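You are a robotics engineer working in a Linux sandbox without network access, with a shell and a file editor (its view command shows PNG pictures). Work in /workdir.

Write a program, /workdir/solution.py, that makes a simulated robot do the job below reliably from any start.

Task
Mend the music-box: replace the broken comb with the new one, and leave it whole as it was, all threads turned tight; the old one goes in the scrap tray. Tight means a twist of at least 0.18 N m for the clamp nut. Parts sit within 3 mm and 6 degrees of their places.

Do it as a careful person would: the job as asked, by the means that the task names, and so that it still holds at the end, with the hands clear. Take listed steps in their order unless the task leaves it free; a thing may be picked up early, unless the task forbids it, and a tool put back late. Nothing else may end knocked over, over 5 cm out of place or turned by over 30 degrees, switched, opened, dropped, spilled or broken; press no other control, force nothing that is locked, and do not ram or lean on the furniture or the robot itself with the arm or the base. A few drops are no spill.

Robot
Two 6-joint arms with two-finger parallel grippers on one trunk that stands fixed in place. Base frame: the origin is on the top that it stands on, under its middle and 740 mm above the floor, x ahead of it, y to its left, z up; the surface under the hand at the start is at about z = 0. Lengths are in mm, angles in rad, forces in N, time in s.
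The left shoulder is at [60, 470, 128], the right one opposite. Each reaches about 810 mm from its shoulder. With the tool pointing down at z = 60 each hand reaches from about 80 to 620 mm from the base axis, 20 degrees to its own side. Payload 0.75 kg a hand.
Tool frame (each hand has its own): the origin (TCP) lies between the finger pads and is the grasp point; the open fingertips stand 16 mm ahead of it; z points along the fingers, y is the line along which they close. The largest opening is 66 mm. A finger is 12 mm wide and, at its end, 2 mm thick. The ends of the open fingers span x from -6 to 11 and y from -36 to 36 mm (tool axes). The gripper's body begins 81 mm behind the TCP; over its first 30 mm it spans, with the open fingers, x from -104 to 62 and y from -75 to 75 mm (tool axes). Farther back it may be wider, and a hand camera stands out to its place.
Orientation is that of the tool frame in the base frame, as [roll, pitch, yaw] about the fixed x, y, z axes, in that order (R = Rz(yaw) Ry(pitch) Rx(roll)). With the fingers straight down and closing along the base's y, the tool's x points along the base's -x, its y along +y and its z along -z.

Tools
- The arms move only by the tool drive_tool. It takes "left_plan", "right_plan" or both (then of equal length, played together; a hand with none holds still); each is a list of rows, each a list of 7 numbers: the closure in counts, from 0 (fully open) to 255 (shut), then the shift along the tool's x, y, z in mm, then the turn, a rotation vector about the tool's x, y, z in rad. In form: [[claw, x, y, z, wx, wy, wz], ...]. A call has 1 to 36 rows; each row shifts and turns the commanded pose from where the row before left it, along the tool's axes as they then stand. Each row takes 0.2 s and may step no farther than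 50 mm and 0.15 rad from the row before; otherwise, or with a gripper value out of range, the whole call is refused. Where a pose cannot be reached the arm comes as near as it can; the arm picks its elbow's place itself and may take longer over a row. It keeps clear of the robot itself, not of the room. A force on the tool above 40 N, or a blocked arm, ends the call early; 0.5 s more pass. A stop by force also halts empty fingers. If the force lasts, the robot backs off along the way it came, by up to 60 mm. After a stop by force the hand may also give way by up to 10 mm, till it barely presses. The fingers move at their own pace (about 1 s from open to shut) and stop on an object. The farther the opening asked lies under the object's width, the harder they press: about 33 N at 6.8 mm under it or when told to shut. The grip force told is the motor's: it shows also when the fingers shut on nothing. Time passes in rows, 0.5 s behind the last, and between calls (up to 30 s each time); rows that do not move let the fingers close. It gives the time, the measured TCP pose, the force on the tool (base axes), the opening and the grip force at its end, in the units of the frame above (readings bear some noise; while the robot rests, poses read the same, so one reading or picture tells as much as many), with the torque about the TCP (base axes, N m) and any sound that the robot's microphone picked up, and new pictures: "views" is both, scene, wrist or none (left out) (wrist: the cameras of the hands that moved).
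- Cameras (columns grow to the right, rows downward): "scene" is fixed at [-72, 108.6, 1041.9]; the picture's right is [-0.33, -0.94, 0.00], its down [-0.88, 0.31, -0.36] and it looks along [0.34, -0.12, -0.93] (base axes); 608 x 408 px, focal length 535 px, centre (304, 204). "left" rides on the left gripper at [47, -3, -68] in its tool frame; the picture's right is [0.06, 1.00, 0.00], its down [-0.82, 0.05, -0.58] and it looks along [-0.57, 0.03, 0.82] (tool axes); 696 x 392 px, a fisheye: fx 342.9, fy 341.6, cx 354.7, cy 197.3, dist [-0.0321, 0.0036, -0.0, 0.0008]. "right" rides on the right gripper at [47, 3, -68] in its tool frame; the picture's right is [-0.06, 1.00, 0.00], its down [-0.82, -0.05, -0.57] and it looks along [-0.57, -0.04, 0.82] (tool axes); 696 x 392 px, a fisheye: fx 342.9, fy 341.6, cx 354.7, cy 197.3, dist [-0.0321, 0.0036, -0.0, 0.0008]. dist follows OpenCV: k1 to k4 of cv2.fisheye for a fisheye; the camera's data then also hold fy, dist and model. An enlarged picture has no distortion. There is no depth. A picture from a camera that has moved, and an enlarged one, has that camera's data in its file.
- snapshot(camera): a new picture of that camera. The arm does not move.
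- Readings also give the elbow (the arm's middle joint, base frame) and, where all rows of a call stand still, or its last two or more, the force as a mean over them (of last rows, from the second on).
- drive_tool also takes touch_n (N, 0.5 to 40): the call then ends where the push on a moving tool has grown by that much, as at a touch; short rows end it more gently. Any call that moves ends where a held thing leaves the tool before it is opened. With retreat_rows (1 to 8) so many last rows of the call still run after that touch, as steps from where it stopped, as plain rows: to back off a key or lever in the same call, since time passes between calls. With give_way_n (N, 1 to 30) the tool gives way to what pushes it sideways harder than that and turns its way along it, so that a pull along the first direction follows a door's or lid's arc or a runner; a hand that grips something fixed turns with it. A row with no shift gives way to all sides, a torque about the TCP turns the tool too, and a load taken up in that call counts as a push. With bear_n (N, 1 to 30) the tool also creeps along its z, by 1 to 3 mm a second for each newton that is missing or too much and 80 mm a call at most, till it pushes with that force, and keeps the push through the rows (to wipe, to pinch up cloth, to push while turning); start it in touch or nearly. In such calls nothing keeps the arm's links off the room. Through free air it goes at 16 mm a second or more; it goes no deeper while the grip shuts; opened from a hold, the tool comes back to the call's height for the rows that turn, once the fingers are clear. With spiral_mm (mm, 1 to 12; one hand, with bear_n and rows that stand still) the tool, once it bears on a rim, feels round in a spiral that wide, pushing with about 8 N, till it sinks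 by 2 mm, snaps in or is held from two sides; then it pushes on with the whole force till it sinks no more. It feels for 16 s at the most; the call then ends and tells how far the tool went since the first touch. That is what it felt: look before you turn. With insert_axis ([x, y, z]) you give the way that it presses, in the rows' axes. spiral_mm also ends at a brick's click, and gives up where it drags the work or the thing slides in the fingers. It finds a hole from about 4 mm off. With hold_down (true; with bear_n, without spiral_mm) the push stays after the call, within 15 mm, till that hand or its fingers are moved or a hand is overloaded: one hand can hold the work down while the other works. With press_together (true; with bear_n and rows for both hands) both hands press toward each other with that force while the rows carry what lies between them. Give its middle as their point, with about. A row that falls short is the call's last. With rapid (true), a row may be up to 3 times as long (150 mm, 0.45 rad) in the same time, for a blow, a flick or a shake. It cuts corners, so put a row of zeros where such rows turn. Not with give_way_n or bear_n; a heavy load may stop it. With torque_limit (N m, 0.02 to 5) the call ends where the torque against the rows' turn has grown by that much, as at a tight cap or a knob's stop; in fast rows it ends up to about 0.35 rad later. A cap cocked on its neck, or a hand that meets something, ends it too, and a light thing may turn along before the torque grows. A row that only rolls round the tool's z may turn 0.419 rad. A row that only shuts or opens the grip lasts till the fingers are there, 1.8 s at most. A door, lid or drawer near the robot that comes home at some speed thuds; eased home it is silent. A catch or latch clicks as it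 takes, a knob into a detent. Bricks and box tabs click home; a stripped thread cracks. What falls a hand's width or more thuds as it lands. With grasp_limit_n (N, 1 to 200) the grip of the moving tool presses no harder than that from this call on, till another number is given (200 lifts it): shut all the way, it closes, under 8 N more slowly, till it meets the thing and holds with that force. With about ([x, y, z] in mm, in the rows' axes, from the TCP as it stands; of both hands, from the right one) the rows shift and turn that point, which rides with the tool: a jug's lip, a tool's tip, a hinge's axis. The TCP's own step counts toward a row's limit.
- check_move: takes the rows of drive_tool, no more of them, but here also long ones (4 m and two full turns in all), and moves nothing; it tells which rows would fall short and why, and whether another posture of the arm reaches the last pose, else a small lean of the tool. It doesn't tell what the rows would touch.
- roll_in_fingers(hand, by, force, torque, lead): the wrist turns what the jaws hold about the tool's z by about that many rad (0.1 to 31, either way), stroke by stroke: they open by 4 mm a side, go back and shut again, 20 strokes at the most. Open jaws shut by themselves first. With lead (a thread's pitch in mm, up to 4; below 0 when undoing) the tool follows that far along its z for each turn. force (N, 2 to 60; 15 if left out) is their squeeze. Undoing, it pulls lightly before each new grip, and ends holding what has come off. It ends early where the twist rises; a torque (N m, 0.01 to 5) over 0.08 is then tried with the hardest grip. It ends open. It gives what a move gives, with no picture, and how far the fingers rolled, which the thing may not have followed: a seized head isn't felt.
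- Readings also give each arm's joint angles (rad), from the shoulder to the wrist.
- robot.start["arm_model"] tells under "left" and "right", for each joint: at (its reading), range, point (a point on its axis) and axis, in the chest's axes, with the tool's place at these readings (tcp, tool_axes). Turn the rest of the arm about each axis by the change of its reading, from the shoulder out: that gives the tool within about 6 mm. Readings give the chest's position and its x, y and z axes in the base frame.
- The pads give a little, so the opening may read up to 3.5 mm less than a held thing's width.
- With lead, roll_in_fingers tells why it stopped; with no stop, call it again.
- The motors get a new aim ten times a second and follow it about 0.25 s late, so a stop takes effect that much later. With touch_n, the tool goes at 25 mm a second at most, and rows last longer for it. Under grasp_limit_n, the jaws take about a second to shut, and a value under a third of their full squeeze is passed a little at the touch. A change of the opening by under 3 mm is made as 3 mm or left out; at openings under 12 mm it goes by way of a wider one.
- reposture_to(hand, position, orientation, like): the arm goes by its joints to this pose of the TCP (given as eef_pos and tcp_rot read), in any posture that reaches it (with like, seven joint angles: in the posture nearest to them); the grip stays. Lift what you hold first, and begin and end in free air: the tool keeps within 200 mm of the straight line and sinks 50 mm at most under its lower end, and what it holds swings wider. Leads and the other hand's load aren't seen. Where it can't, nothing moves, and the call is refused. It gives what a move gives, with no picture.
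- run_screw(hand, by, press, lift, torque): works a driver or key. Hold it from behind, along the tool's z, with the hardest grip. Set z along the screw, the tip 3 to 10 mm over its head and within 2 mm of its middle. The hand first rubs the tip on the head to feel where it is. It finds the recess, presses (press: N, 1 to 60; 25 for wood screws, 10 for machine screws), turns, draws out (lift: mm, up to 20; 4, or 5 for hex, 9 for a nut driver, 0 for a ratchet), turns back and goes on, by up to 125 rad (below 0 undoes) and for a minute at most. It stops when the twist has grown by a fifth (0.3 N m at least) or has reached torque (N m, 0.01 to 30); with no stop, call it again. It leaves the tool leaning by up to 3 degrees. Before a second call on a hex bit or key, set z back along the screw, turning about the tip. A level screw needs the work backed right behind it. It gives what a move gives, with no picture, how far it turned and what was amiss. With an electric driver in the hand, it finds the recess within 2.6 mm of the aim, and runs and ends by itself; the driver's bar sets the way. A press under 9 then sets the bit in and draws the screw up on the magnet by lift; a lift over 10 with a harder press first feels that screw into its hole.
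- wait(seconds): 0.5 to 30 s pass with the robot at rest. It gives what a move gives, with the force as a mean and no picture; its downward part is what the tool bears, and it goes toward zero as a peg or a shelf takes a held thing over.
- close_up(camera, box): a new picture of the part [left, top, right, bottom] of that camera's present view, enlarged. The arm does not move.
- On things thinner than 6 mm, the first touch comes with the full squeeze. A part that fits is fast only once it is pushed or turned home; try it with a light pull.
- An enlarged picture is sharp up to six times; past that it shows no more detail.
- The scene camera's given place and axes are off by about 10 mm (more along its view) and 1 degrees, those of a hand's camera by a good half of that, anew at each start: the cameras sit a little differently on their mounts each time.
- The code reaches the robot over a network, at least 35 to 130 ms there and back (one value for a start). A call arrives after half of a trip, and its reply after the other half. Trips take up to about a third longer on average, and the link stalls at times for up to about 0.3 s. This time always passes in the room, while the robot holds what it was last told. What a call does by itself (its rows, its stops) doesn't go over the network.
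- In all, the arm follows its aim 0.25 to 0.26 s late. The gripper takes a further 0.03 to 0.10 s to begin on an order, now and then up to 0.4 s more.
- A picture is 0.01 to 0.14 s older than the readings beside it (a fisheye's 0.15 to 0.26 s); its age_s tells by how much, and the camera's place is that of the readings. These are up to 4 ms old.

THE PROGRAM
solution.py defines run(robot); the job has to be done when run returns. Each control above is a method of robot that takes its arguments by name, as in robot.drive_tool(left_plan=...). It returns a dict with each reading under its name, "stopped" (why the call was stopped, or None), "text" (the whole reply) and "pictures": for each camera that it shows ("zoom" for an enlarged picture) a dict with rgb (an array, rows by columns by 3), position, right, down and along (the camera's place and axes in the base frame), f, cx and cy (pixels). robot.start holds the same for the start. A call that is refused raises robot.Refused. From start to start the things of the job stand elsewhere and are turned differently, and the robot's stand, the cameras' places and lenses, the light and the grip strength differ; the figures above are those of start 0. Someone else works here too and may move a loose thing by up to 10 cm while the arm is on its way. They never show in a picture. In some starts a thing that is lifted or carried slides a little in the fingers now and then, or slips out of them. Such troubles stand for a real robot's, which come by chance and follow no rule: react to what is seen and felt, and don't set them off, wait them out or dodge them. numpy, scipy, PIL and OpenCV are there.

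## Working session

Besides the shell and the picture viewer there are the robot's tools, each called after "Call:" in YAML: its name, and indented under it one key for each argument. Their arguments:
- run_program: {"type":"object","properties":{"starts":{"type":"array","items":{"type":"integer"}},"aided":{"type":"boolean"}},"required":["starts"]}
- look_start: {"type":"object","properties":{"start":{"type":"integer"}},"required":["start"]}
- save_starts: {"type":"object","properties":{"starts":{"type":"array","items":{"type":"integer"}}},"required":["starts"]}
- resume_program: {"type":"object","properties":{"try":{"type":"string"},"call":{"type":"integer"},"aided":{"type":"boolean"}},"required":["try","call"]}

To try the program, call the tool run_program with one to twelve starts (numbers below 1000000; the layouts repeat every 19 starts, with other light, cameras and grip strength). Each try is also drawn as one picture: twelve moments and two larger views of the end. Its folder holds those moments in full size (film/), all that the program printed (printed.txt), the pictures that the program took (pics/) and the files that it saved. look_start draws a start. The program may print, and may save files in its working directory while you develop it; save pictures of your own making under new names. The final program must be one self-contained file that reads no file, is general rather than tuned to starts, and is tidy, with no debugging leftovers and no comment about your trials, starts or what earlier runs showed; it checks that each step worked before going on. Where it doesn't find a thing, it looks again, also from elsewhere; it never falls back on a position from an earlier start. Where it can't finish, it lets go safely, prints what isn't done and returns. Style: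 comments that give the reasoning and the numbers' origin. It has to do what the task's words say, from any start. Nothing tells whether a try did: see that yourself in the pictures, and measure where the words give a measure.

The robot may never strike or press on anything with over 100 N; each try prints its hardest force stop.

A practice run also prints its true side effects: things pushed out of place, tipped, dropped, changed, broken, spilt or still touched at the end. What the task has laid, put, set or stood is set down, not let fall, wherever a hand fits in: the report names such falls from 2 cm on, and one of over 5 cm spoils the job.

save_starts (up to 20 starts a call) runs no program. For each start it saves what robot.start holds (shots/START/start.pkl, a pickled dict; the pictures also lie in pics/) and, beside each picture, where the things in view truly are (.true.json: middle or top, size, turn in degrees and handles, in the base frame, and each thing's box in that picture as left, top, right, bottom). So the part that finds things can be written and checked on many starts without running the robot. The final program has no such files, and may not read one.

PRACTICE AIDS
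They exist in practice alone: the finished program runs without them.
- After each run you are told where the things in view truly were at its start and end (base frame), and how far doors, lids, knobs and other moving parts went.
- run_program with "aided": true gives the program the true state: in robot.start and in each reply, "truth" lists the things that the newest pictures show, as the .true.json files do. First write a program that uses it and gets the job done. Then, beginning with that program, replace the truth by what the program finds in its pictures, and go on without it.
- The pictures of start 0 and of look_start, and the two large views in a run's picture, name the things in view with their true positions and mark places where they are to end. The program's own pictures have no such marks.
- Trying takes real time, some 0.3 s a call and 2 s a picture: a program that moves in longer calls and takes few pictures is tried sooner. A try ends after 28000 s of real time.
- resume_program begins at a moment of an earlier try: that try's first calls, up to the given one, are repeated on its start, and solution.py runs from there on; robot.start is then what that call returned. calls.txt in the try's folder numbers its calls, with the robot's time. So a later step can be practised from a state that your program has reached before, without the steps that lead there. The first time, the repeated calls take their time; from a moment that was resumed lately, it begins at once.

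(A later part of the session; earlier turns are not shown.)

```bash
cd /workdir && cat src/30_models.py src/40_hand.py
```

```text
# ---------------------------------------------------------------- shapes
# Sizes were measured in enlarged pictures. Each thing's frame has its origin under its middle and x along its length.
# On the box, y points from the studs to the cylinder. A block is (x0, x1, y0, y1, z0, z1).

WOOD = (-149.3, 149.3, -79.3, 79.3, 0.4, 21.2)
PLATE = (-134.3, 134.3, -67.0, 67.0, 22.0, 26.2)
BED = (-61.8, 61.8, -48.9, -22.3, 26.2, 42.0)
WORKS = [(-116, 73, 17, 64, 27, 70), (-126, 120, 31, 53, 27, 62), (88, 126, 32, 52, 62, 82)]
STUDS = (-45.0, 45.0, -39.0, -33.0, 42.0, 68.0)
SCREW_X, SCREW_Y, SCREW_TOP = 125.8, 58.1, 29.0
STUD_X, STUD_Y, STUD_TOP, STUD_RADIUS, STUD_TIP = 42.0, -36.0, 68.0, 3.0, 2.0
HOLE_RADIUS, COMB_HOLE_Y = 3.55, -21.0
TRAY = (-90.0, 90.0, -65.0, 65.0, 0.0, 25.0)
BAR = (-60.0, 60.0, -11.0, 11.0, 0.0, 7.8)
NUT_RADIUS, NUT_HEIGHT, NUT_HOLE = 13.1, 14.0, 3.16
NUT = (-11.0, 11.0, -11.0, 11.0, 0.0, NUT_HEIGHT)
COMB_BACK = (-59.9, 59.9, -33.75, -8.0, 0.0, 10.0)
COMB_TEETH = (-58.15, 58.15, -12.0, 34.75, 7.0, 9.45)

# Where the parts belong on the box.
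COMB_SEAT = shift(0, -15, 42)
BAR_SEAT = shift(0, STUD_Y, 52)
NUT_SEATS = {end: shift(end * STUD_X, STUD_Y, 60) for end in (-1, 1)}
# The nuts wait on the bare plate beside the bed, out of the fingers' way.
NUT_RESTS = {end: shift(end * 96, STUD_Y, PLATE[5]) for end in (-1, 1)}

# A finger's outline as its camera sees it, from the front of its root round the tip to the back of its root.
# Tool frame, y counted from the finger's inner face.
FINGER = np.array([[15.3, 18.1, -20], [8.4, 1.45, 16], [8.4, -0.1, 16], [-1.5, -0.1, 16], [-14.2, 3.4, -18]])
TIP = 16.0


def finger_corners(gap, sign):
    return (FINGER + [0, gap / 2, 0]) * [1, sign, 1]


def finger_edges(gap):
    edges = Edges()
    for sign in (-1, 1):
        a, b, c, d, e = finger_corners(gap, sign)
        edges += line(a, b, [1, sign, 0], LIGHTER, 3) + line(b, c, [1, 0, 1], LIGHTER)
        edges += line(c, d, [0, -sign, 0], LIGHTER, 1.7) + line(d, e, [0, -sign, 0], LIGHTER, 2)
    return edges


def shrunk(block, by):
    return np.array(block) + np.tile([by, -by], 3)


def box_edges(eye):
    edges = outline(WOOD, eye, LIGHTER, 6, rounding=3.7) + outline(PLATE, eye, LESS_YELLOW, 6) + outline(BED, eye, WARMER)
    for end in (-1, 1):
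        edges += ring(end * SCREW_X, -SCREW_Y, SCREW_TOP, 1.6, LIGHTER, 8) + ring(end * SCREW_X, SCREW_Y, SCREW_TOP, 1.6, LIGHTER, 8)
        edges += upright(end * STUD_X, STUD_Y, BED[5] + 1, STUD_TOP - 1.5, STUD_RADIUS, eye, ANY)
        edges += ring(end * STUD_X, STUD_Y, STUD_TOP, STUD_TIP, ANY, 8)
    return edges


def comb_edges(kind, eye):
    """The rim of the comb's top and its two holes. Its sides mirror what lies around them, so they make no edges."""
    (_, length, rear, step, _, top), (_, span, _, front, _, teeth) = COMB_BACK, COMB_TEETH
    edges = line([1 - length, rear, top], [length - 1, rear, top], [0, -1, 0], kind, 3)
    edges += line([1 - span, front, teeth], [span - 1, front, teeth], [0, 1, 0], kind, 5)
    for end in (-1, 1):
        edges += line([end * length, rear + 1, top], [end * length, step - 1, top], [end, 0, 0], kind, 2)
        edges += line([end * span, step + 1, teeth], [end * span, front - 1, teeth], [end, 0, 0], kind, 4)
        edges += ring(end * STUD_X, COMB_HOLE_Y, top, HOLE_RADIUS, LIGHTER, 14)
    return edges


def bar_edges(eye):
    edges = outline(BAR, eye, LESS_YELLOW | REDDER | DARKER, 3, top=True)
    for end in (-1, 1):
        edges += ring(end * STUD_X, 0, BAR[5], HOLE_RADIUS, LIGHTER, 14)
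    return edges


def nut_edges(eye):
    return ring(0, 0, NUT_HEIGHT, NUT_RADIUS, WARMER, 32) + ring(0, 0, NUT_HEIGHT, NUT_HOLE, LIGHTER, 12)


def tray_edges(eye):
    return outline(TRAY, eye, LESS_RED, 6, rounding=1.0)


class Thing:
    """A rigid thing with its edges and its bulk. It stands on the table, or its holder (the box, a hand) carries it."""

    def __init__(self, name, edges, blocks, more=()):
        """Its blocks hide edges behind them; with the further ones they make up what a hand has to keep clear of."""
        self.name, self.edges, self.blocks, self.bulk = name, edges, blocks, [*blocks, *more]
        self.holder, self.local, self.seen_by = None, None, None

    @property
    def place(self):
        return self.local if self.holder is None else self.holder.place @ self.local

    @place.setter
    def place(self, place):
        self.local = place if self.holder is None else inverse(self.holder.place) @ place

    def give(self, holder, local=None):
        """Passes it to another holder, where it is or at that holder's given spot."""
        place = self.place if local is None else None
        self.holder, self.local = holder, local
        if local is None:
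            self.place = place


class Part(Thing):
    """A thing that gets picked up.

    grips are poses of the TCP in its frame, width is what the jaws read on it, and play is how far it may settle in
    them: along and about its own axes, at the fingertips.
    """

    def __init__(self, name, edges, blocks, seat, grips, width, play):
        super().__init__(name, edges, blocks)
        self.seat, self.grips, self.width, self.play = seat, grips, width, np.array(play)
        self.as_gripped = None


def end_grip(end, x, y, z, lean=0.0):
    """The fingers across a long part near one end, with the camera outward, so that it looks along the part."""
    return downward([end * x, y, z], 0 if end > 0 else math.pi) @ twist([0, 0, 0, 0, lean, 0])


class Comb(Part):
    """At 68 mm a comb is too wide for the jaws. But its back stands out 2 mm beyond the teeth at each end, and there it
    can be pinched, with one finger's slanting flank right up against the teeth's plate."""

    def __init__(self, name, kind):
        grips = [end_grip(end, 62.7, COMB_HOLE_Y, TIP + 1.0, 0.04) for end in (-1, 1)]
        super().__init__(name, functools.partial(comb_edges, kind), [COMB_BACK, COMB_TEETH], COMB_SEAT, grips, 24.5,
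                         [1.5, 1.5, 0.7, 0.06, 0.06, 0.05])


class Bar(Part):
    def __init__(self):
        grips = [end_grip(end, 26, 0, TIP + 1.8) for end in (-1, 1)]
        super().__init__('clamp bar', bar_edges, [BAR], BAR_SEAT, grips, 21.4, [1.0, 1.5, 0.7, 0.04, 0.02, 0.03])


class Nut(Part):
    """It is taken with the camera behind the box, from where the box shows best."""

    def __init__(self, end):
        grips = [downward([0, 0, TIP + 4.5], -math.pi / 2)]
        super().__init__('clamp nut', nut_edges, [NUT], NUT_SEATS[end], grips, 23.6, [1.5, 1.5, 0.5, 0.015, 0.015, 0.01])
        self.rest = NUT_RESTS[end]


def model_of(thing, things):
    """A thing's edges with those of the parts on it, less what it and its neighbours hide."""
    root = thing.holder if isinstance(thing.holder, Thing) else thing
    family = [(other, np.eye(4) if other is thing else other.local if other.holder is thing else inverse(thing.place) @ other.place)
              for other in things if root in (other, other.holder)]

    def model(eye):
        edges = thing.edges(eye)
        for part, place in family:
            if part.holder is thing:
                # Parts have play on their studs, so they count for less.
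                edges += part.edges(apply(inverse(place), eye)).moved(place, 0.4)
        hidden = np.zeros(len(edges), bool)
        for part, place in family:
            back = inverse(place)
            hidden |= behind(apply(back, edges.points), apply(back, eye), [shrunk(block, 0.8) for block in part.blocks])
        return edges[~hidden]
    return model


# ---------------------------------------------------------------- the arms

OPENING = 66.0
ROLL_LIMIT = 3.05
# The readings list seven joints, of which the third is a blank.
JOINTS = [0, 1, 3, 4, 5, 6]
# The joints stick within 5 to 14 mrad of their aim, the last one has play besides. Those that stand still while the
# hand goes down are shaken loose before a fine move, by these shares of a swing that dies away.
SHAKE = np.array([0.8, 0, 0, 1, 0, 1.7])
# How far each joint trails its aim while it moves (rad), from stepping it to and fro.
DRAG = np.array([0.0022, 0.012, 0.008, 0.0035, 0.005, 0.0015])


class Hand:
    """An arm with its gripper and camera. It takes and gives true poses, and allows for the readings' error."""

    def __init__(self, robot, side, readings):
        self.robot, self.side, self.readings = robot, side, readings
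        self.sign = 1 if side == 'left' else -1
        arm = readings['arm_model'][side]
        chest = pose(np.transpose(readings['chest axes']), readings['chest position'])
        self.joint_zero = np.array(arm['at'])[JOINTS]
        self.joint_points = apply(chest, arm['point'])[JOINTS]
        self.joint_axes = unit(np.array(arm['axis']) @ chest[:3, :3].T)[JOINTS]
        self.shoulder = self.joint_points[0, :2]
        # The camera's place on the gripper as the robot's description gives it; calibrate() refines it.
        s = self.sign
        axes = np.column_stack([[0.06 * s, 0.9982, 0], [-0.817, 0.049 * s, -0.5745], [-0.5735, 0.035 * s, 0.8185]])
        self.mount = pose(Rotation.from_matrix(axes).as_matrix(), [47, -2.8 * s, -68.1])
        self.error_turn, self.error_shift = np.eye(3), np.zeros(3)
        self.claw = 255 * (1 - self.gap / OPENING)
        self.anchored_at, self.calibrated = None, False
        self.lag = np.zeros(6)

    def reading(self, name):
        return np.array(self.readings[f'{self.side}_{name}'])

    @property
    def gap(self):
        return float(self.reading('finger_gap'))

    @property
    def read(self):
        return pose(Rotation.from_euler('xyz', self.reading('tcp_rot')).as_matrix(), self.reading('eef_pos'))

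    def bearing(self, point):
        away = np.asarray(point)[:2] - self.shoulder
        return math.atan2(away[1], away[0])

    def distance(self, point):
        return np.linalg.norm(np.asarray(point)[:2] - self.shoulder)

    def error_at(self, point):
        """The readings' error sits mostly in the wrist, so it swings round the shoulder with the arm."""
        swing = turn([0, 0, self.bearing(point)])
        return swing @ self.error_turn @ swing.T, swing @ self.error_shift

    @property
    def tool(self):
        read = self.read
        rot, pos = self.error_at(read[:3, 3])
        return pose(rot @ read[:3, :3], read[:3, 3] + pos)

    place = tool

    def as_read(self, target):
        point = target[:3, 3]
        for _ in range(3):
            rot, pos = self.error_at(point)
            point = target[:3, 3] - pos
        return pose(rot.T @ target[:3, :3], point)

    def anchor(self, seen, known):
        """Learns the readings' error from a thing that shows at one pose and is known to be at another."""
        true, read = known @ inverse(seen) @ self.tool, self.read
        swing = turn([0, 0, self.bearing(read[:3, 3])])
        self.error_turn = swing.T @ true[:3, :3] @ read[:3, :3].T @ swing
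        self.error_shift = swing.T @ (true[:3, 3] - read[:3, 3])
        self.anchored_at = read

    def doubt(self):
        """How far the tool may be from where it is thought to be (mm, rad): this grows with the way since the last anchor."""
        if self.anchored_at is None:
            return 12.0, 0.06
        way = as_twist(inverse(self.anchored_at) @ self.read)
        way = np.linalg.norm(way[:3]) + 60 * np.linalg.norm(way[3:])
        return min(0.8 + 0.04 * way, 8.0), min(0.008 + 0.00015 * way, 0.035)

    def roll_for(self, target):
        """The last joint's angle at a downward pose: 0 with the camera on the shoulder's side."""
        return wrap(heading_of(target) - self.bearing(target[:3, 3]) - math.pi)

    @staticmethod
    def reach(height):
        """How far from its shoulder the arm can hold the fingers down: its joints' model, less 10 mm for sag and error."""
        return math.sqrt(595 ** 2 - (height + 72) ** 2)

    def within_reach(self, target):
        away = target[:2, 3] - self.shoulder
        return shift(*unit(away) * min(0, self.reach(target[2, 3]) - np.linalg.norm(away))) @ target

    def strain(self, target):
        """Under 1 if the arm can work at a downward pose and 40 mm over it; the less, the easier."""
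        distance = self.distance(target[:3, 3])
        return max(distance / self.reach(target[2, 3] + 40), 150 / distance, abs(self.roll_for(target)) / (ROLL_LIMIT - 0.25))

    def jacobian(self):
        """How the tool shifts and turns (base axes) with each joint."""
        link, columns = np.eye(4), []
        changes = self.reading('joint angles')[JOINTS] - self.joint_zero
        for point, axis, change in zip(self.joint_points, self.joint_axes, changes):
            along = link[:3, :3] @ axis
            columns.append(np.r_[np.cross(along, self.read[:3, 3] - apply(link, point)), along])
            link = link @ shift(*point) @ pose(turn(axis * change)) @ shift(*-point)
        return np.transpose(columns)

    def call(self, control, **arguments):
        reply = getattr(self.robot, control)(**arguments)
        self.readings.update(reply)
        return reply

    def rows(self, poses, step, turn_step):
        """Rows of drive_tool that lead from the present reading through these poses, also given as read."""
        rows, here = [], self.read
        for there in poses:
            whole = inverse(here) @ there
            rotation = turn_vector(whole)
            n = max(1, math.ceil(max(np.linalg.norm(whole[:3, 3]) / step, np.linalg.norm(rotation) / turn_step)))
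            rows += [[round(self.claw), *map(float, turn(-rotation * k / n) @ whole[:3, 3] / n), *map(float, rotation / n)]
                     for k in range(n)]
            here = there
        return rows

    def drive(self, poses, step=30.0, turn_step=0.12, **options):
        """Goes through poses given as read. Returns why it was stopped, or None."""
        start, rows = self.read, self.rows(poses, step, turn_step)
        for first in range(0, len(rows), 36):
            stopped = self.call('drive_tool', **{f'{self.side}_plan': rows[first:first + 36]}, **options)['stopped']
            if stopped:
                break
        for here, there in zip([start] + poses, poses):
            self.lag = np.clip(self.lag + self.joint_change(here, there), -DRAG, DRAG)
        return stopped

    def joint_change(self, here, there):
        return np.linalg.solve(self.jacobian(), np.r_[there[:3, 3] - here[:3, 3], turn_vector(there[:3, :3] @ here[:3, :3].T)])

    def with_joints(self, place, change):
        motion = self.jacobian() @ change
        return pose(turn(motion[3:]) @ place[:3, :3], place[:3, 3] + motion[:3])

    def creep(self, target, **options):
        """A short straight move. Joints that turn back are first led through their drag, or the hand would stray by 4 mm."""
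        start, end = self.read, self.as_read(target)
        change = self.joint_change(start, end)
        lead = np.where(np.abs(change) > 0.0015, DRAG * np.sign(change) - self.lag, 0)
        return self.drive([self.with_joints(start, lead), self.with_joints(end, lead)], **options)

    def move(self, target, **options):
        return self.drive([self.as_read(target)], **options)

    def nudge(self, x=0.0, y=0.0, z=0.0, **options):
        return self.drive([shift(x, y, z) @ self.read], **options)

    def way_to(self, target):
        """Poses along a long straight move. The hand rolls the way that keeps its last joint in range."""
        start = self.tool
        roll = self.roll_for(target) - self.roll_for(start) + wrap(self.bearing(target[:3, 3]) - self.bearing(start[:3, 3]))
        lean = turn_vector(turn([0, 0, -roll]) @ target[:3, :3] @ start[:3, :3].T)
        n = max(1, math.ceil(max(abs(roll) / 0.11, np.linalg.norm(target[:2, 3] - start[:2, 3]) / 20)))
        return [pose(turn([0, 0, roll * k]) @ turn(lean * k) @ start[:3, :3], (1 - k) * start[:3, 3] + k * target[:3, 3])
                for k in np.arange(n + 1) / n]

    def approach(self, target, gain=1.0):
        """A fine move in free air, good to about half a millimetre: comes down on the target from 16 mm above."""
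        end = self.read @ twist(gain * as_twist(inverse(self.read) @ self.as_read(target)))
        heights = (16, 16, 13, 10, 7.5, 5.5, 4, 2.5, 1.5, 0.5)
        swings = np.geomspace(0.026, 0.007, len(heights)) * (-1) ** np.arange(len(heights))
        path = [shift(z=z) @ self.with_joints(end, a * SHAKE) for z, a in zip(heights, swings)]
        return self.drive(path + [end])

    def roll(self, angle, rise=0.0, step=0.4, **options):
        """Turns about the fingers' axis, anticlockwise as seen from above."""
        n = max(1, math.ceil(abs(angle) / step))
        rows = [[round(self.claw), 0, 0, -rise / n, 0, 0, -angle / n]] * n
        return self.call('drive_tool', **{f'{self.side}_plan': rows}, **options)['stopped']

    def open_to(self, gap, **options):
        self.claw = 255 * (1 - gap / OPENING)
        self.drive([self.read], **options)

    def look(self):
        """A new picture from the hand's camera, with the fingers masked. Pictures come 0.2 s late, so the arm settles first."""
        self.call('wait', seconds=0.5)
        view = View(self.call('snapshot', camera=self.side)['pictures'][self.side], self.tool @ self.mount)
        for sign in (-1, 1):
            a, b, c, d, e = view.seen(self.tool, finger_corners(self.gap, sign))
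            # From their roots the fingers run on to the picture's side and bottom.
            far = view.picture['cx'] + sign * 400
            view.cover(np.array([a, b, c, d, e, 3 * e - 2 * d, [far, 500], [far, a[1] - 8], a + [sign * 40, -8]]), 3)
        return view

    def calibrate(self):
        """Finds where the camera sits from the outline of the fingers at two openings."""
        sightings = []
        for gap in (24.0, 50.0):
            self.open_to(gap)
            self.call('wait', seconds=0.5)
            edges = finger_edges(self.gap).moved(inverse(self.mount))
            view = View(self.call('snapshot', camera=self.side)['pictures'][self.side], np.eye(4))
            sightings.append((view, lambda eye, edges=edges: edges))
        # Cameras sit off by about 3 mm across their view, 7 mm along it and a third of a degree.
        starts = search(*sightings[-1], np.eye(4), lattice((12, 12, 21), (1.5, 1.5, 3)), span=5)
        best = max((fit(sightings, np.eye(4), [3, 3, 7] + [0.006] * 3, start=start) for _, start in starts), key=lambda f: f.score)
        if best.share > 0.6:
            self.mount, self.calibrated = self.mount @ inverse(best.place), True
```

```bash
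cd /workdir && cat src/50_sight.py src/60_handling.py
```

```text
# ---------------------------------------------------------------- keeping track of the things

class Trouble(Exception):
    """A step did not work out."""


class Lost(Trouble):
    """A thing is not where it was."""


# The part of the table that the arms serve, as its middle and its reach along x and y.
TABLE_MIDDLE, TABLE_REACH = np.array([300.0, 0.0, 0.0]), (220, 520)
# Right fits find 60 to 95 % of a thing's edges, wrong ones under half.
SURE = 0.55
WIDE = (8, 6, 4, 3, 2, 1.5)


def best_of(fits):
    return max(fits, key=lambda f: f.score)


class World:
    """What is known of the things, and the ways to look at them."""

    def __init__(self, robot):
        readings = dict(robot.start)
        self.left, self.right = self.hands = [Hand(robot, side, readings) for side in ('left', 'right')]
        self.box = Thing('music-box', box_edges, [BED, *WORKS], [(*WOOD[:5], SCREW_TOP), STUDS])
        self.tray = Thing('scrap tray', tray_edges, [TRAY])
        self.old, self.new = Comb('broken comb', LESS_RED | DARKER), Comb('new comb', WARMER | DARKER)
        self.bar, self.nuts = Bar(), [Nut(-1), Nut(1)]
        self.things = [self.box, self.tray, self.old, self.new, self.bar, *self.nuts]
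        for part in (self.old, self.bar, *self.nuts):
            part.give(self.box, part.seat)

    def model(self, thing):
        return model_of(thing, self.things)

    def load(self, hand):
        return next((thing for thing in self.things if thing.holder is hand), None)

    def sweep(self, view, thing, centre, reach, headings, step, doubt):
        """Fits of a thing at the likeliest places in a wide area, best first."""
        sightings = [(view, self.model(thing))]
        starts = scan(*sightings[0], centre, reach, headings, step, most=6)
        return sorted((fit(sightings, start, doubt, WIDE) for _, start in starts), key=lambda f: -f.score)

    def scene(self):
        return View(self.left.call('snapshot', camera='scene')['pictures']['scene'])

    def hints(self, view, thing):
        """Where on the table the scene camera may be showing a thing, best first. These places are some 20 mm off."""
        fits = self.sweep(view, thing, TABLE_MIDDLE, TABLE_REACH, np.radians(range(0, 360, 6)), 3.0, [20, 20, 8, 0.015, 0.015, 0.1])
        return [flat(*f.place[:2, 3], heading_of(f.place)) for f in fits if f.score > SURE]

    def fit_around(self, view, thing, guess, doubt, reach, pivot=(0, 0, 0)):
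        """The best fit from the guess, or from the likeliest places within reach of the last known one."""
        sightings = [(view, self.model(thing))]
        step = max(1.0, max(reach) / 6)
        starts = [start for _, start in search(*sightings[0], thing.place, lattice(reach, [step] * 3), span=2.5, most=2)]
        return best_of(fit(sightings, guess, doubt, WIDE, start, pivot) for start in [thing.place, *starts])

    def look(self, hand):
        """A picture from a hand's camera. Measures what the hand holds, and masks it."""
        view = hand.look()
        part = self.load(hand)
        if part is None:
            return view
        if hand.gap < part.width - 6:
            part.give(None)
            raise Lost(f'the {part.name} has slipped out of the {hand.side} hand')
        guess, pivot = hand.tool @ part.as_gripped, apply(inverse(part.local), [0, 0, TIP - 5])
        best = self.fit_around(view, part, guess, part.play, (0, 0, 0), pivot)
        if best.score < SURE + 0.1:
            slid = self.fit_around(view, part, part.place, part.play + [3, 3, 3, 0.05, 0.1, 0.05], (6, 6, 6), pivot)
            if slid.score > max(best.score + 0.1, 0.4):
                best, part.as_gripped = slid, inverse(hand.tool) @ slid.place
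        self.note(hand, 'held', part, best)
        if best.score > 0.4:
            part.place = best.place
        return view.without(part.place, [shrunk(block, -1.5) for block in part.blocks])

    def note(self, *a):
        pass

    def see(self, hand, thing):
        """Measures where a thing is in a new picture from that hand. Tells whether it was found."""
        view = self.look(hand)
        if thing.holder is not self.box:
            return self.see_standing(hand, thing, view)
        if not self.see_standing(hand, self.box, view):
            return False
        on_studs = np.linalg.norm((thing.local - thing.seat)[:2, 3]) < 3
        if on_studs:
            # The studs leave it half a millimetre of play, but it may be stuck anywhere up their length.
            guess = self.box.place @ shift(z=thing.local[2, 3] - thing.seat[2, 3]) @ thing.seat
            tilt = 0.002 if isinstance(thing, Nut) else 0.03
            best = self.fit_around(view, thing, guess, [0.3, 0.3, 4, tilt, tilt, 0.007], (0, 0, 12))
        else:
            best = self.fit_around(view, thing, thing.place, [3, 3, 0.1, 0.002, 0.002, 0.02], (12, 12, 0))
        self.note(hand, 'part', thing, best)
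        if best.score > SURE - 0.15:
            thing.place = best.place
        return best.score > SURE - 0.15

    def see_standing(self, hand, thing, view):
        """Fits a thing on the table, first where it is expected and then all round there.

        It stands level and at a known height, which tells the readings' error in tilt and height.
        """
        guess = thing.place
        far, askew = hand.doubt()
        best = Fit(guess)
        if hand.anchored_at is not None:
            pivot = apply(inverse(guess), hand.tool[:3, 3])
            best = self.fit_around(view, thing, guess, [far] * 3 + [askew, askew, askew + 0.01], [2 * far, 2 * far, far], pivot)
        if best.score < SURE + 0.1 or thing.seen_by is not hand:
            headings = heading_of(guess) + np.radians(range(0, 360, 5))
            wide = self.sweep(view, thing, guess[:3, 3], 130, headings, 3.0, [20, 20, 12, askew, askew, 0.1])[0]
            if wide.score > best.score + 0.03:
                best = wide
        self.note(hand, 'see', thing, best)
        if best.score < SURE or tilt_of(best.place) > 0.2:
            return False
        turned = wrap(heading_of(guess) - heading_of(best.place))
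        if thing is self.bar and abs(turned) > math.pi / 2:
            # Its two ends look alike; it goes back the way round that it was.
            best.place = best.place @ flat(0, 0, math.pi)
        rot = levelling(best.place)
        if hand.anchored_at is None and abs(turned) < 0.15:
            # The scene camera's headings are good to a degree or two, better than those of a wrist.
            rot = turn([0, 0, turned]) @ rot
        tcp = hand.tool[:3, 3]
        known = shift(*tcp) @ pose(rot) @ shift(*-tcp) @ best.place
        known[2, 3] = guess[2, 3]
        hand.anchor(best.place, known)
        view.camera = hand.tool @ hand.mount
        thing.place, thing.seen_by = known, hand
        return True


# ---------------------------------------------------------------- getting about, taking and putting

# From this height of the TCP a hand's camera takes in most of the box.
OVERVIEW = 200.0
# The corners of the fingertips when they are open for a part.
TIP_SPOTS = np.array([[x, y, TIP] for x in (-8, 12) for y in (-24, 0, 24)], float)


def underside(part):
    """Points on a part's lower faces, 20 mm apart at the most."""
    return np.array([[x, y, block[4]] for block in part.blocks for x in np.linspace(*block[:2], 7) for y in np.linspace(*block[2:4], 3)])


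class Handling(World):
    """The moves that every step is made of."""

    def floor_under(self, points, but=None, margin=30.0):
        """The height of what stands under or near each point. The margin covers the readings' error."""
        floor = np.zeros(len(points))
        for thing in self.things:
            if thing is but or thing.local is None or thing.holder is self.box and self.box.local is None:
                continue
            x, y, _ = apply(inverse(thing.place), points).T
            for x0, x1, y0, y1, _, top in thing.bulk:
                near = np.hypot(x - x.clip(x0, x1), y - y.clip(y0, y1)) < margin
                floor = np.maximum(floor, near * (thing.place[2, 3] + top))
        return floor

    def travel(self, hand, target):
        """Goes to a pose over whatever lies between. A load is carried slowly and no higher than it must be."""
        for other in self.hands:
            if other is not hand:
                self.rest(other)
        self.go(hand, target)

    def go(self, hand, target):
        part = self.load(hand)
        spots = TIP_SPOTS if part is None else np.r_[TIP_SPOTS, apply(part.local, underside(part))]
        way = hand.way_to(target)
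        ends = way[0][2, 3], target[2, 3]
        heights = []
        for place in way:
            points = apply(place, spots)
            # 18 mm allow for the arm's sag and for a comb that droops.
            needed = place[2, 3] + (self.floor_under(points, part) + 18 - points[:, 2]).max()
            heights.append(max(needed, max(ends) if part is None else min(ends)))
        heights = [max(heights[max(k - 1, 0):k + 2]) for k in range(len(way))]
        way = [shift(z=z - place[2, 3]) @ place for z, place in zip(heights, way)] + [target]
        way = [hand.as_read(hand.within_reach(place)) for place in (way if part else way[:-2:2] + way[-2:])]
        stopped = hand.drive(way, *((21.0, 0.115) if part else (45.0, 0.14)))
        self.check_hold(hand)
        if stopped:
            raise Trouble(f'the {hand.side} arm was stopped on its way')

    def check_hold(self, hand):
        part = self.load(hand)
        if part and hand.gap < part.width - 6:
            part.give(None)
            raise Lost(f'the {part.name} has slipped out of the {hand.side} hand')

    def rest(self, hand):
        """Takes a hand out to its own side, clear of the other arm and of the scene camera's view."""
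        target = downward([360, hand.shoulder[1], 250], math.pi)
        if np.linalg.norm(hand.read[:3, 3] - target[:3, 3]) > 40:
            self.go(hand, target)

    def overview(self, hand, thing, heading, aside=(0, 0)):
        """Looks at a thing from high up. The fingers leave the view clear from under the camera to 80 mm behind the TCP."""
        self.travel(hand, shift(*aside) @ downward([*thing.place[:2, 3], OVERVIEW], heading) @ shift(25))
        return self.see(hand, thing)

    def find(self, hand, thing):
        """Sees a thing from where the hand is, or else from above and from round about."""
        if self.see(hand, thing):
            return
        heading = heading_of(hand.tool)
        for aside in ((0, 0), (0, 70), (0, -70), (-70, 0)):
            if self.overview(hand, thing, heading, aside):
                return
        raise Lost(f'the {thing.name} is not to be seen')

    def line_up(self, hand, thing, aim, miss, rounds=6):
        """Brings the hand to the pose aim(), looking at the thing after each move, till miss() is under 1 or the rounds are up."""
        for _ in range(12):
            self.find(hand, thing)
            target = aim()
            off = as_twist(inverse(target) @ hand.tool)
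            if np.linalg.norm(off[:2]) > 20 or abs(off[2]) > 50 or abs(off[5]) > 0.2:
                self.travel(hand, shift(z=30) @ target)
                continue
            rounds -= 1
            # The demands ease as the rounds go by.
            if miss(off) < 1 + 0.1 * (5 - rounds) or rounds < 0:
                return
            # Each approach scatters anew, so a small error is only made up in part.
            hand.approach(target, 1.0 if np.linalg.norm(off[:3]) > 3 else 0.7)
        raise Trouble(f'the {hand.side} hand does not get to the {thing.name}')

    def reach_for(self, hand, part, grip):
        """Puts the open fingers round a part."""
        hand.open_to(part.width + 10)
        first_look = part.place @ grip
        if part.holder is self.box and not isinstance(part, Nut):
            # Seen along its length the box only tells where it is by its end, so the first look is from out there.
            first_look = first_look @ shift(120 - abs(grip[0, 3]))
        if np.linalg.norm((first_look - hand.tool)[:2, 3]) > 40 or part.holder is None:
            self.travel(hand, shift(z=(OVERVIEW if part.holder else 150) - first_look[2, 3]) @ first_look)
        # A comb's ledge is come at from outside.
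        stand_off = shift(6 if isinstance(part, Comb) else 0, 0, -15)
        self.line_up(hand, part, lambda: part.place @ grip @ stand_off,
                     lambda off: np.abs(off / [1.5, 1.0, 4, 0.02, 0.02, 0.3 if isinstance(part, Nut) else 0.015]).max())
        if isinstance(part, Comb):
            self.nestle(hand, part, grip)
        else:
            for _ in range(3):
                high = (hand.tool - part.place @ grip)[2, 3]
                if high > 0.8:
                    hand.nudge(z=-high, step=3)

    def nestle(self, hand, comb, grip):
        """Slides a finger's flank up to the teeth's plate. The tips stay off the table: touching, they would jam."""
        hand.creep(comb.place @ grip @ shift(5, 0, -2.5), step=3)
        for attempt in range(4):
            if not self.see(hand, comb):
                raise Lost(f'the {comb.name} is not to be seen')
            off = as_twist(inverse(comb.place @ grip) @ hand.tool)
            self.note(hand, 'nestle', comb, off)
            if attempt and off[0] < 0.7 and abs(off[1]) < 1.8 and -1.3 < off[2] < 0.9:
                return
            hand.creep(comb.place @ grip @ shift(-1.8), step=2)

    def shut_on(self, hand, part):
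        """Grips a part, and measures how it sits in the fingers."""
        hand.open_to(0)
        if abs(hand.gap - part.width) > (0.75 if isinstance(part, Comb) else 3):
            gap = hand.gap
            self.let_go(hand, part)
            raise Trouble(f'the jaws shut to {gap:.1f} mm on the {part.name}')
        part.give(hand)
        if isinstance(part, Nut):
            part.local = pose(inverse(part.grips[0])[:3, :3], [0, 0, part.local[2, 3]])
        part.as_gripped = part.local
        self.look(hand)

    def lift(self, hand, height):
        hand.creep(shift(z=min(height, 6)) @ hand.tool, step=2)
        hand.nudge(z=max(height - 6, 0), step=3)
        self.check_hold(hand)

    def let_go(self, hand, part):
        """Opens the jaws and takes them up and away."""
        hand.open_to(part.width + 12)
        hand.creep(hand.tool @ shift(3 if isinstance(part, Comb) else 0, 0, -6), step=3)
        hand.nudge(z=26, step=9)

    def lower(self, hand, height, touch=6.0):
        """Goes down till the load's middle is at that height, or meets something. Tells whether it did."""
        part = self.load(hand)
        for _ in range(3):
            way = part.place[2, 3] - height
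            if way < 0.6:
                break
            stopped = hand.nudge(z=-way, step=1.0, touch_n=touch)
            self.check_hold(hand)
            if stopped:
                return True
        return False

    def set_down(self, hand, place, holder=None):
        """Lowers the load from just above onto its place, and lets go."""
        part = self.load(hand)
        for _ in range(3):
            # The joints' friction can pass for a touch; a real one comes at about the right height.
            if self.lower(hand, place[2, 3] - 15) and part.place[2, 3] < place[2, 3] + 5:
                break
        lies = flat(*part.place[:2, 3], heading_of(part.place), place[2, 3])
        part.give(holder)
        part.place, part.seen_by = lies, hand
        self.let_go(hand, part)

    def easiest(self, part, places, hands=None):
        """The hand and grip that serve a part best at all these places, or None if there is none."""
        strain, hand, grip = min(((max(hand.strain(place @ grip) for place in places), hand, grip)
                                  for hand in hands or self.hands for grip in part.grips), key=lambda option: option[0])
        return (hand, grip) if strain < 1 else None

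    def free_spot(self, part, hand, grip, onward):
        """The nearest place on the bare table to which that hand can take a part, and from which it can go onward."""
        now = part.place
        spots = [flat(x, y, heading_of(now) + turned) for x in range(110, 331, 20) for y in range(-400, 401, 20)
                 for turned in np.radians(range(-180, 180, 20))]
        spots.sort(key=lambda spot: np.linalg.norm((spot - now)[:2, 3]) + 60 * abs(wrap(heading_of(spot) - heading_of(now))))
        outline = np.concatenate([underside(part), *(apply(g, TIP_SPOTS) for g in part.grips)])
        for spot in spots:
            if hand.strain(spot @ grip) > 0.92 or not onward(spot):
                continue
            points, tcps = apply(spot, outline), apply(spot, [g[:3, 3] for g in part.grips])
            # The gripper reaches 105 mm from the TCP, and must keep off the trunk and what stands farther back on the table.
            roomy = np.hypot(*tcps[:, :2].T).min() > 175 and tcps[:, 0].max() < 300 and points[:, 0].max() < 350
            if roomy and min(h.distance(p) for h in self.hands for p in tcps) > 200 and not self.floor_under(points, part, 40).any():
                return spot
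        raise Trouble(f'there is no room to put the {part.name} down')
```

```bash
cd /workdir && cat src/70_job.py dev/x9.py dev/xlib.py dev/build.sh dev/cp.sh dev/lg.sh dev/dv.py
```

```text
# ---------------------------------------------------------------- the job

PITCH = 1.0
# A stroke of the wrist runs from this roll to its opposite.
STROKE = 2.3
# Well over the 0.18 N m asked for, as the reckoned torque is rough.
TIGHT = 0.3


class Job(Handling):

    def get_ready(self):
        for hand in self.hands:
            self.rest(hand)
        view = self.scene()
        for thing in (self.box, self.tray, self.new):
            hints = self.hints(view, thing)
            if not hints:
                raise Trouble(f'the {thing.name} is not to be seen')
            thing.place = hints[0]
        for hand in self.hands:
            hand.calibrate()

    def unscrew(self, nut):
        hand, grip = self.easiest(nut, [nut.place, self.box.place @ nut.rest])
        self.reach_for(hand, nut, grip)
        for stroke in range(14):
            hand.open_to(33)
            hand.roll(-STROKE - hand.roll_for(hand.read))
            hand.open_to(0)
            hand.roll(2 * STROKE, rise=PITCH * STROKE / math.pi)
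            if stroke >= 8:
                break
        nut.local = shift(z=6) @ nut.seat
        self.shut_on(hand, nut)
        self.lift(hand, 18)
        self.travel(hand, shift(z=60) @ self.box.place @ nut.rest @ inverse(nut.local))
        self.line_up(hand, self.box, lambda: shift(z=14) @ self.box.place @ nut.rest @ inverse(nut.local),
                     lambda off: np.abs(off / [3, 3, 5, 0.03, 0.03, 0.3]).max())
        self.set_down(hand, self.box.place @ nut.rest, self.box)
        self.find(hand, nut)

    def take(self, hand, part, grip):
        self.reach_for(hand, part, grip)
        height = STUD_TOP + 8 - part.local[2, 3] if part.holder is self.box else 16
        self.shut_on(hand, part)
        self.lift(hand, height)
        self.look(hand)

    def lay_aside(self, part, onward):
        hand, grip = self.easiest(part, [part.place])
        spot = self.free_spot(part, hand, grip, onward)
        self.take(hand, part, grip)
        self.travel(hand, shift(z=20) @ spot @ inverse(part.local))
        self.set_down(hand, spot)
        self.find(hand, part)

    def bring(self, part, places):
        """Takes a part and carries it to one of these places."""
        def options(start):
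            return [(choice, place) for place in places() for choice in [self.easiest(part, [start, place])] if choice]
        if not options(part.place):
            self.lay_aside(part, options)
        (hand, grip), place = min(options(part.place), key=lambda o: o[0][0].strain(o[1] @ o[0][1]))
        self.take(hand, part, grip)
        return hand, grip, place

    def scrap(self, comb):
        spots = [flat(0, 0, turned, 4) @ shift(0, 5) for turned in (0, math.pi)]
        hand, grip, place = self.bring(comb, lambda: [self.tray.place @ spot for spot in spots])
        spot = inverse(self.tray.place) @ place @ shift(-7 * np.sign(grip[0, 3]))
        self.travel(hand, shift(z=70) @ self.tray.place @ spot @ inverse(comb.local) @ shift(45))
        self.line_up(hand, self.tray, lambda: shift(z=35) @ self.tray.place @ spot @ inverse(comb.local),
                     lambda off: np.abs(off / [4, 4, 8, 0.04, 0.04, 0.05]).max())
        self.set_down(hand, self.tray.place @ spot)

    def hole_miss(self, part):
        """How far the worse of a held part's holes is from its stud."""
        holes = np.array([[end * STUD_X, STUD_Y, part.seat[2, 3]] for end in (-1, 1)])
        if isinstance(part, Nut):
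            holes = part.seat[None, :3, 3]
        now = apply(inverse(self.box.place) @ part.place @ inverse(part.seat), holes)
        self.note(part.holder, 'holes', part, (now - holes).ravel())
        return np.linalg.norm((now - holes)[:, :2], axis=1).max()

    def thread_on(self, hand, part, depth):
        """Lowers the held part till the studs are that deep in its holes."""
        def hover():
            return self.box.place @ shift(z=STUD_TOP + 4 - part.seat[2, 3]) @ part.seat @ inverse(part.local)
        for attempt in range(5):
            self.line_up(hand, self.box, hover, lambda off: max(self.hole_miss(part) / 0.6, abs(off[2]) / 2.5))
            touched = self.lower(hand, STUD_TOP - depth)
            self.see(hand, self.box)
            self.hole_miss(part)
            if part.place[2, 3] < STUD_TOP - 0.6 * depth:
                return
            self.lift(hand, 8)
        raise Trouble(f'the {part.name} does not go onto the studs')

    def mount(self, part):
        hand, grip, seat = self.bring(part, lambda: [self.box.place @ part.seat])
        self.travel(hand, shift(z=100 - seat[2, 3]) @ seat @ inverse(part.local) @ shift(120 - abs(grip[0, 3])))
        self.thread_on(hand, part, 6)
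        self.lower(hand, part.seat[2, 3] - 3)
        part.give(self.box, part.seat)
        self.let_go(hand, part)
        self.find(hand, part)

    def screw_on(self, nut):
        hand, grip, seat = self.bring(nut, lambda: [self.box.place @ nut.seat])
        self.travel(hand, shift(z=30) @ seat @ inverse(nut.local))
        self.thread_on(hand, nut, 2.0)
        nut.give(self.box, shift(z=6) @ nut.seat)
        hand.roll(STROKE - hand.roll_for(hand.read))
        for stroke in range(12):
            stopped = hand.roll(-2 * STROKE, rise=-PITCH * STROKE / math.pi, step=0.3, torque_limit=TIGHT)
            self.note(hand, 'stroke', nut, stroke)
            hand.open_to(33)
            if stopped:
                break
            hand.roll(STROKE - hand.roll_for(hand.read))
            hand.open_to(0)
        self.let_go(hand, nut)
        self.travel(hand, shift(z=35) @ nut.place @ grip)
        self.find(hand, nut)

    def steps(self):
        return [('find the things', self.get_ready),
                *[('undo a nut', functools.partial(self.unscrew, nut)) for nut in self.nuts],
                ('take off the bar', lambda: self.lay_aside(self.bar, lambda spot: self.easiest(self.bar, [spot, self.box.place @ BAR_SEAT]))),
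                ('scrap the broken comb', lambda: self.scrap(self.old)),
                ('fit the new comb', lambda: self.mount(self.new)),
                ('put back the bar', lambda: self.mount(self.bar)),
                *[('tighten a nut', functools.partial(self.screw_on, nut)) for nut in self.nuts[::-1]]]
import traceback
def run(robot):
    w,X=begin(robot,Job);steps=w.steps();out=[]
    try:
        for k,(name,step) in enumerate(steps):
            if k<X.get('k',0): continue
            checkpoint(str(k),w,k=k);log('=====',k,name);step();tr(w.left,'comb','bar','nut','box')
            if k==0:
                T=things(w.left.readings)
                for t,n in ((w.box,'musical box'),(w.tray,'scrap tray'),(w.new,'new comb')):
                    if n in T:
                        d=diff(t.place,true_place(T,n));log(n,d)
                        if np.linalg.norm(d[:2])>50: print('BAD HINT',n);t.place=true_place(T,n)
    except Exception as e:
        print('FAILED step',k,name,repr(e));log(traceback.format_exc())
    finally: dump()

import pickle,sys
np.set_printoptions(precision=2,suppress=True,linewidth=220)
def things(r):
    d={}
    for t in r.get('truth',[]): d.setdefault(t['name'],[]).append(t)
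    return d
def true_place(T,name,k=0):
    t=T[name][k];return flat(t['centre'][0],t['centre'][1],math.radians(t['yaw']),t['foot_top_z'][0])
def six(m): return np.r_[m[:3,3],turn_vector(m)*57.3]
def diff(a,b): return np.r_[a[:3,3]-b[:3,3],turn_vector(a[:3,:3]@b[:3,:3].T)*57.3]
LOG=open('log.txt','w')
def log(*a): print(*a,file=LOG,flush=True)
def say(h,tag,p=log):
    p(f"{tag} t={h.readings['time']} tool={h.tool[:3,3]} F={h.reading('force')} T={h.reading('wrist_torque')} gap={h.gap} gf={h.reading('grasp_force')} stop={h.readings['stopped']}")
META=[]
def dump(): pickle.dump(META,open('meta.pkl','wb'))
def state(w):
    who=lambda x: None if x is None else x.side if isinstance(x,Hand) else 'box'
    return [(who(t.holder),t.local,who(t.seen_by),getattr(t,'as_gripped',None)) for t in w.things]
def restore(w,st):
    W={None:None,'box':w.box,'left':w.left,'right':w.right}
    for t,(h,l,s,g) in zip(w.things,st): t.holder=W[h];t.local=l;t.seen_by=W[s];t.as_gripped=g
class Counted:
    def __init__(s,robot,n=0): s.r=robot;s.n=n;s.start=robot.start;s.Refused=robot.Refused
    def __getattr__(s,k):
        f=getattr(s.r,k)
        def g(**a):
            s.n+=1;r=f(**a)
            extra=[l for l in r['text'].split('\n') if l and not l.startswith(('stops so far','left_','right_','time','chest','left joints','right joints','Picture','picture'))]
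            if k not in('snapshot','close_up') and extra: log('   [%d %s]'%(s.n,k),' | '.join(extra).replace('the commanded pose','CP').replace('the force on the tool changed by as much as was asked','TOUCH')[:170])
            return r
        return g
def checkpoint(name,w,**extra):
    r=w.left.robot
    d=dict(n=r.n,st={k:v for k,v in w.left.readings.items() if k!='pictures'},hands=[{k:v for k,v in vars(h).items() if k not in('robot','readings')} for h in w.hands],things=state(w),extra=extra)
    pickle.dump(d,open(f'cp_{name}.pkl','wb'));log('CHECKPOINT',name,r.n);dump()
def begin(robot,cls):
    if 'CP' in globals():
        import base64;d=pickle.loads(base64.b64decode(CP));robot=Counted(robot,d['n']);st=d['st'];st.update(robot.start);robot.start=st
        w=cls(robot);restore(w,d['things'])
        for h,v in zip(w.hands,d['hands']):vars(h).update(v)
        return w,d['extra']
    return cls(Counted(robot)),{}
def tr(h,*names,p=log):
    p('   truth',[(t['name'],t['centre'],t['yaw'],t['tilt']) for t in h.readings.get('truth',[]) if any(n in t['name'] for n in names) and 'centre' in t])
_hlook=Hand.look
def _l(h):
    v=_hlook(h);META.append(dict(n=h.robot.n,side=h.side,pic=v.picture,camera=v.camera,clear=np.packbits(v.clear),tool=h.tool,read=h.read,mount=h.mount,gap=h.gap,truth=h.readings.get('truth'),fits=[]));return v
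Hand.look=_l

def _note(w,h,tag,t,f):
    if not isinstance(f,Fit):
        log(f'  {tag} {t.name}',f,'F',h.reading('force'),'T',h.reading('wrist_torque'),'z',round(h.tool[2,3],1));return
    META[-1]['things']=state(w);META[-1]['fits'].append((w.things.index(t),f.place,f.score))
    head=f'  #{len(META)-1} t={h.readings["time"]:.0f} {tag} {h.side[0]} {t.name} {f.score:.2f} n={f.count}'
    if tag=='held':
        g=min(t.grips,key=lambda g:np.linalg.norm(six(g@t.local)))
        log(head,six(inverse(g)@inverse(f.place)@h.tool).round(1),'gap',h.gap)
    elif tag=='part': log(head,six(inverse(w.box.place@t.seat)@f.place).round(1))
    else: log(head,'d',diff(inverse(f.place)@h.tool,inverse(t.place)@h.tool).round(1),'tcp',(inverse(f.place)@h.tool)[:3,3].round(1),'sp',(f.spread[:3]).round(2))
World.note=_note
#!/bin/sh
# build.sh            -> real program;  build.sh dev/xN.py [glob] -> library + experiment
cd /workdir
if [ -z "$1" ]; then cat src/*.py > solution.py; else cat src/*.py dev/xlib.py "$@" > solution.py; fi
python -m py_compile solution.py
#!/bin/sh
# cp.sh runs/NNN/cp_x.pkl : append the checkpoint to solution.py
python - "$1" <<'P'
import sys,base64,pickle
b=open(sys.argv[1],'rb').read();open('/workdir/solution.py','a').write('\nCP=%r\n'%base64.b64encode(b));print('resume at call',pickle.loads(b)['n'])
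P
#!/bin/sh
# lg.sh RUN FROM TO : compact log of steps FROM..TO
awk "/===== $2/{p=1} /===== $(($3+1))/{p=0} p" /workdir/runs/$1/log.txt | sed 's/music-box/box/; s/clamp //; s/   */ /g; s/\[ /[/g; s/ sp \[.*//; s/stops so far: [0-9]*, the hardest at [0-9]* N//; s/-0\. /0 /g; s/\. / /g' | grep -vE '^ truth|^CHECK|^ \[[0-9]+ [a-z_]+\] *$' | cut -c1-160
import sys,glob,pickle,json
sys.path.insert(0,'/workdir/dev')
for _f in sorted(glob.glob('/workdir/src/*.py')): exec(compile(open(_f).read(),_f,'exec'))
from mont import mont
np.set_printoptions(precision=2,suppress=True,linewidth=200)
def load(f):
    c=json.load(open(f[:-4]+'.json'));c['rgb']=cv2.imread(f)[...,::-1].copy();return c
def metas():
    for f in sorted(glob.glob('runs/009_start*/meta.pkl')):
        yield int(f.split('start')[1].split('/')[0]),pickle.load(open(f,'rb'))
def draw(view,items,scale=2,crop=None,text='',gamma=1.0):
    im=view.picture['rgb'][...,::-1].copy()
    if gamma!=1: im=(255*(im/255.)**gamma).astype(np.uint8)
    im[view.clear==0]=im[view.clear==0]*.8+np.array([40,0,0])
    im=cv2.resize(im,None,fx=scale,fy=scale,interpolation=cv2.INTER_CUBIC)
    for model,place in items:
        e=model(view.eye(place))
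        if not len(e): continue
        at,n=view.trace(place,e);off,fd=view.find_edges(at,n,e.kind,1.5);sh=view.shows(at)
        for u,o,f,s in zip(at,off,fd,sh):
            if s: cv2.circle(im,tuple(int(round(v*16)) for v in (u+.5)*scale-.5),int(16*max(1,scale*.6)),(0,255,0) if f and abs(o)<1 else (255,0,255),-1,cv2.LINE_AA,4)
    if crop: im=im[int(crop[1]*scale):int(crop[3]*scale),int(crop[0]*scale):int(crop[2]*scale)].copy()
    cv2.putText(im,text,(4,16),0,.5,(255,0,0),2)
    return im
def true_place(T,name,k=0):
    t=T[name][k];return flat(t['centre'][0],t['centre'][1],math.radians(t['yaw']),t['foot_top_z'][0])
def meta(run):
    out=[]
    for x in pickle.load(open(f'runs/{run}/meta.pkl','rb')):
        v=View(x['pic'],x['camera']);v.clear=np.unpackbits(x['clear'])[:v.clear.size].reshape(v.clear.shape);x['view']=v;out.append(x)
    return out
def six(m): return np.r_[m[:3,3],turn_vector(m)*57.3]
def mkthings(comb='old',bar=True,nuts=(-1,1),parked=()):
    box=Thing('box',box_edges,[BED,*WORKS]);box.local=np.eye(4);T=[box]
    if comb:
        c=Thing('comb',functools.partial(comb_edges,LESS_RED|DARKER if comb=='old' else WARMER|DARKER),[COMB_BACK,COMB_TEETH]);c.give(box,COMB_SEAT);T.append(c)
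    if bar:
        c=Thing('bar',bar_edges,[BAR]);c.give(box,BAR_SEAT);T.append(c)
    for e in nuts:
        c=Thing('nut',nut_edges,[NUT]);c.give(box,NUT_SEATS[e]);T.append(c)
    return T

def getp(k):
    return globals()[k] if isinstance(k,str) else globals()[k[0]][k[1]]
def setp(k,v):
    if isinstance(k,str): globals()[k]=v;return
    b=list(globals()[k[0]]);b[k[1]]=v
    if len(k)>2: b[k[2]]=-v
    globals()[k[0]]=tuple(b)
def bundle(items,free,reaches=(3,2,1.5,1.5),doubt=(20,20,20,.06,.06,.06)):
    """items: [views,model,place]; dims are module constants"""
    nud=np.diag([.01]*3+[1e-4]*3);nf=len(free)
    for reach in reaches:
        H=np.eye(nf)*.05;g=np.zeros(nf);keep=[];tot=good=0;ss=[]
        for vs,m,p in items:
            R=[]
            for v in vs:
                eye=v.eye(p);e0=m(eye);sel=v.shows(v.seen(p,e0.points));e=e0[sel]
                if len(e)<5: continue
                at,n=v.trace(p,e);off,fd=v.find_edges(at,n,e.kind,reach)
                Jp=np.stack([((v.seen(p@twist(k),e.points)-at)*n).sum(1)/k.sum() for k in nud],1);Jd=[]
                for k in free:
                    o=getp(k);setp(k,o+1e-5);e1=m(eye);setp(k,o)
                    Jd.append(((v.seen(p,e1.points[sel])-at)*n).sum(1)/1e-5 if len(e1)==len(e0) else np.zeros(len(e)))
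                R.append((Jp,np.array(Jd).T,off,fd,fd*e.weight/(1+(off/(.35*reach))**2)**2))
            Jp,Jd,off,fd,w=(np.concatenate(c) for c in zip(*R))
            A=Jp.T@(w[:,None]*Jp)+np.diag(np.array(doubt)**-2.)*.5;B=Jp.T@(w[:,None]*Jd);b=Jp.T@(w*off)
            H+=Jd.T@(w[:,None]*Jd)-B.T@np.linalg.solve(A,B);g+=Jd.T@(w*off)-B.T@np.linalg.solve(A,b)
            keep.append((A,B,b));tot+=len(off);good+=(fd&(abs(off)<1)).sum();ss+=list(abs(off[fd]))
        d=np.linalg.solve(H,g)
        for k,x in zip(free,d):setp(k,getp(k)+x)
        for it,k in zip(items,keep): it[2]=it[2]@twist(np.linalg.solve(k[0],k[2]-k[1]@d))
        print(reach,round(good/tot,3),round(np.median(ss),3),{str(k):round(float(getp(k)),2) for k in free})
class _R:
    def __init__(s): s.start=pickle.load(open('/workdir/shots/0/start.pkl','rb'))
def world(x):
    w=World(_R())
    for t,(h,l,*_) in zip(w.things,x['things']): t.holder={None:None,'box':w.box,'left':w.left,'right':w.right}[h];t.local=l
    class H: place=x['tool']
    for t in w.things:
        if t.holder is getattr(w,x['side']): t.holder=H
    return w
def show(run,idx,scale=1.,crop=None,gamma=1.):
    M=meta(run);out=[]
    for i in idx:
        if i>=len(M): continue
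        x=M[i];items=[];v=x['view']
        if 'things' in x:
            w=world(x);items=[(w.model(w.things[k]),p) for k,p,_ in x['fits']]
        out.append(draw(v,items,scale,crop,text=f"{run} #{i} "+' '.join(f'{s:.2f}' for *_,s in x['fits']),gamma=gamma))
    return out
```

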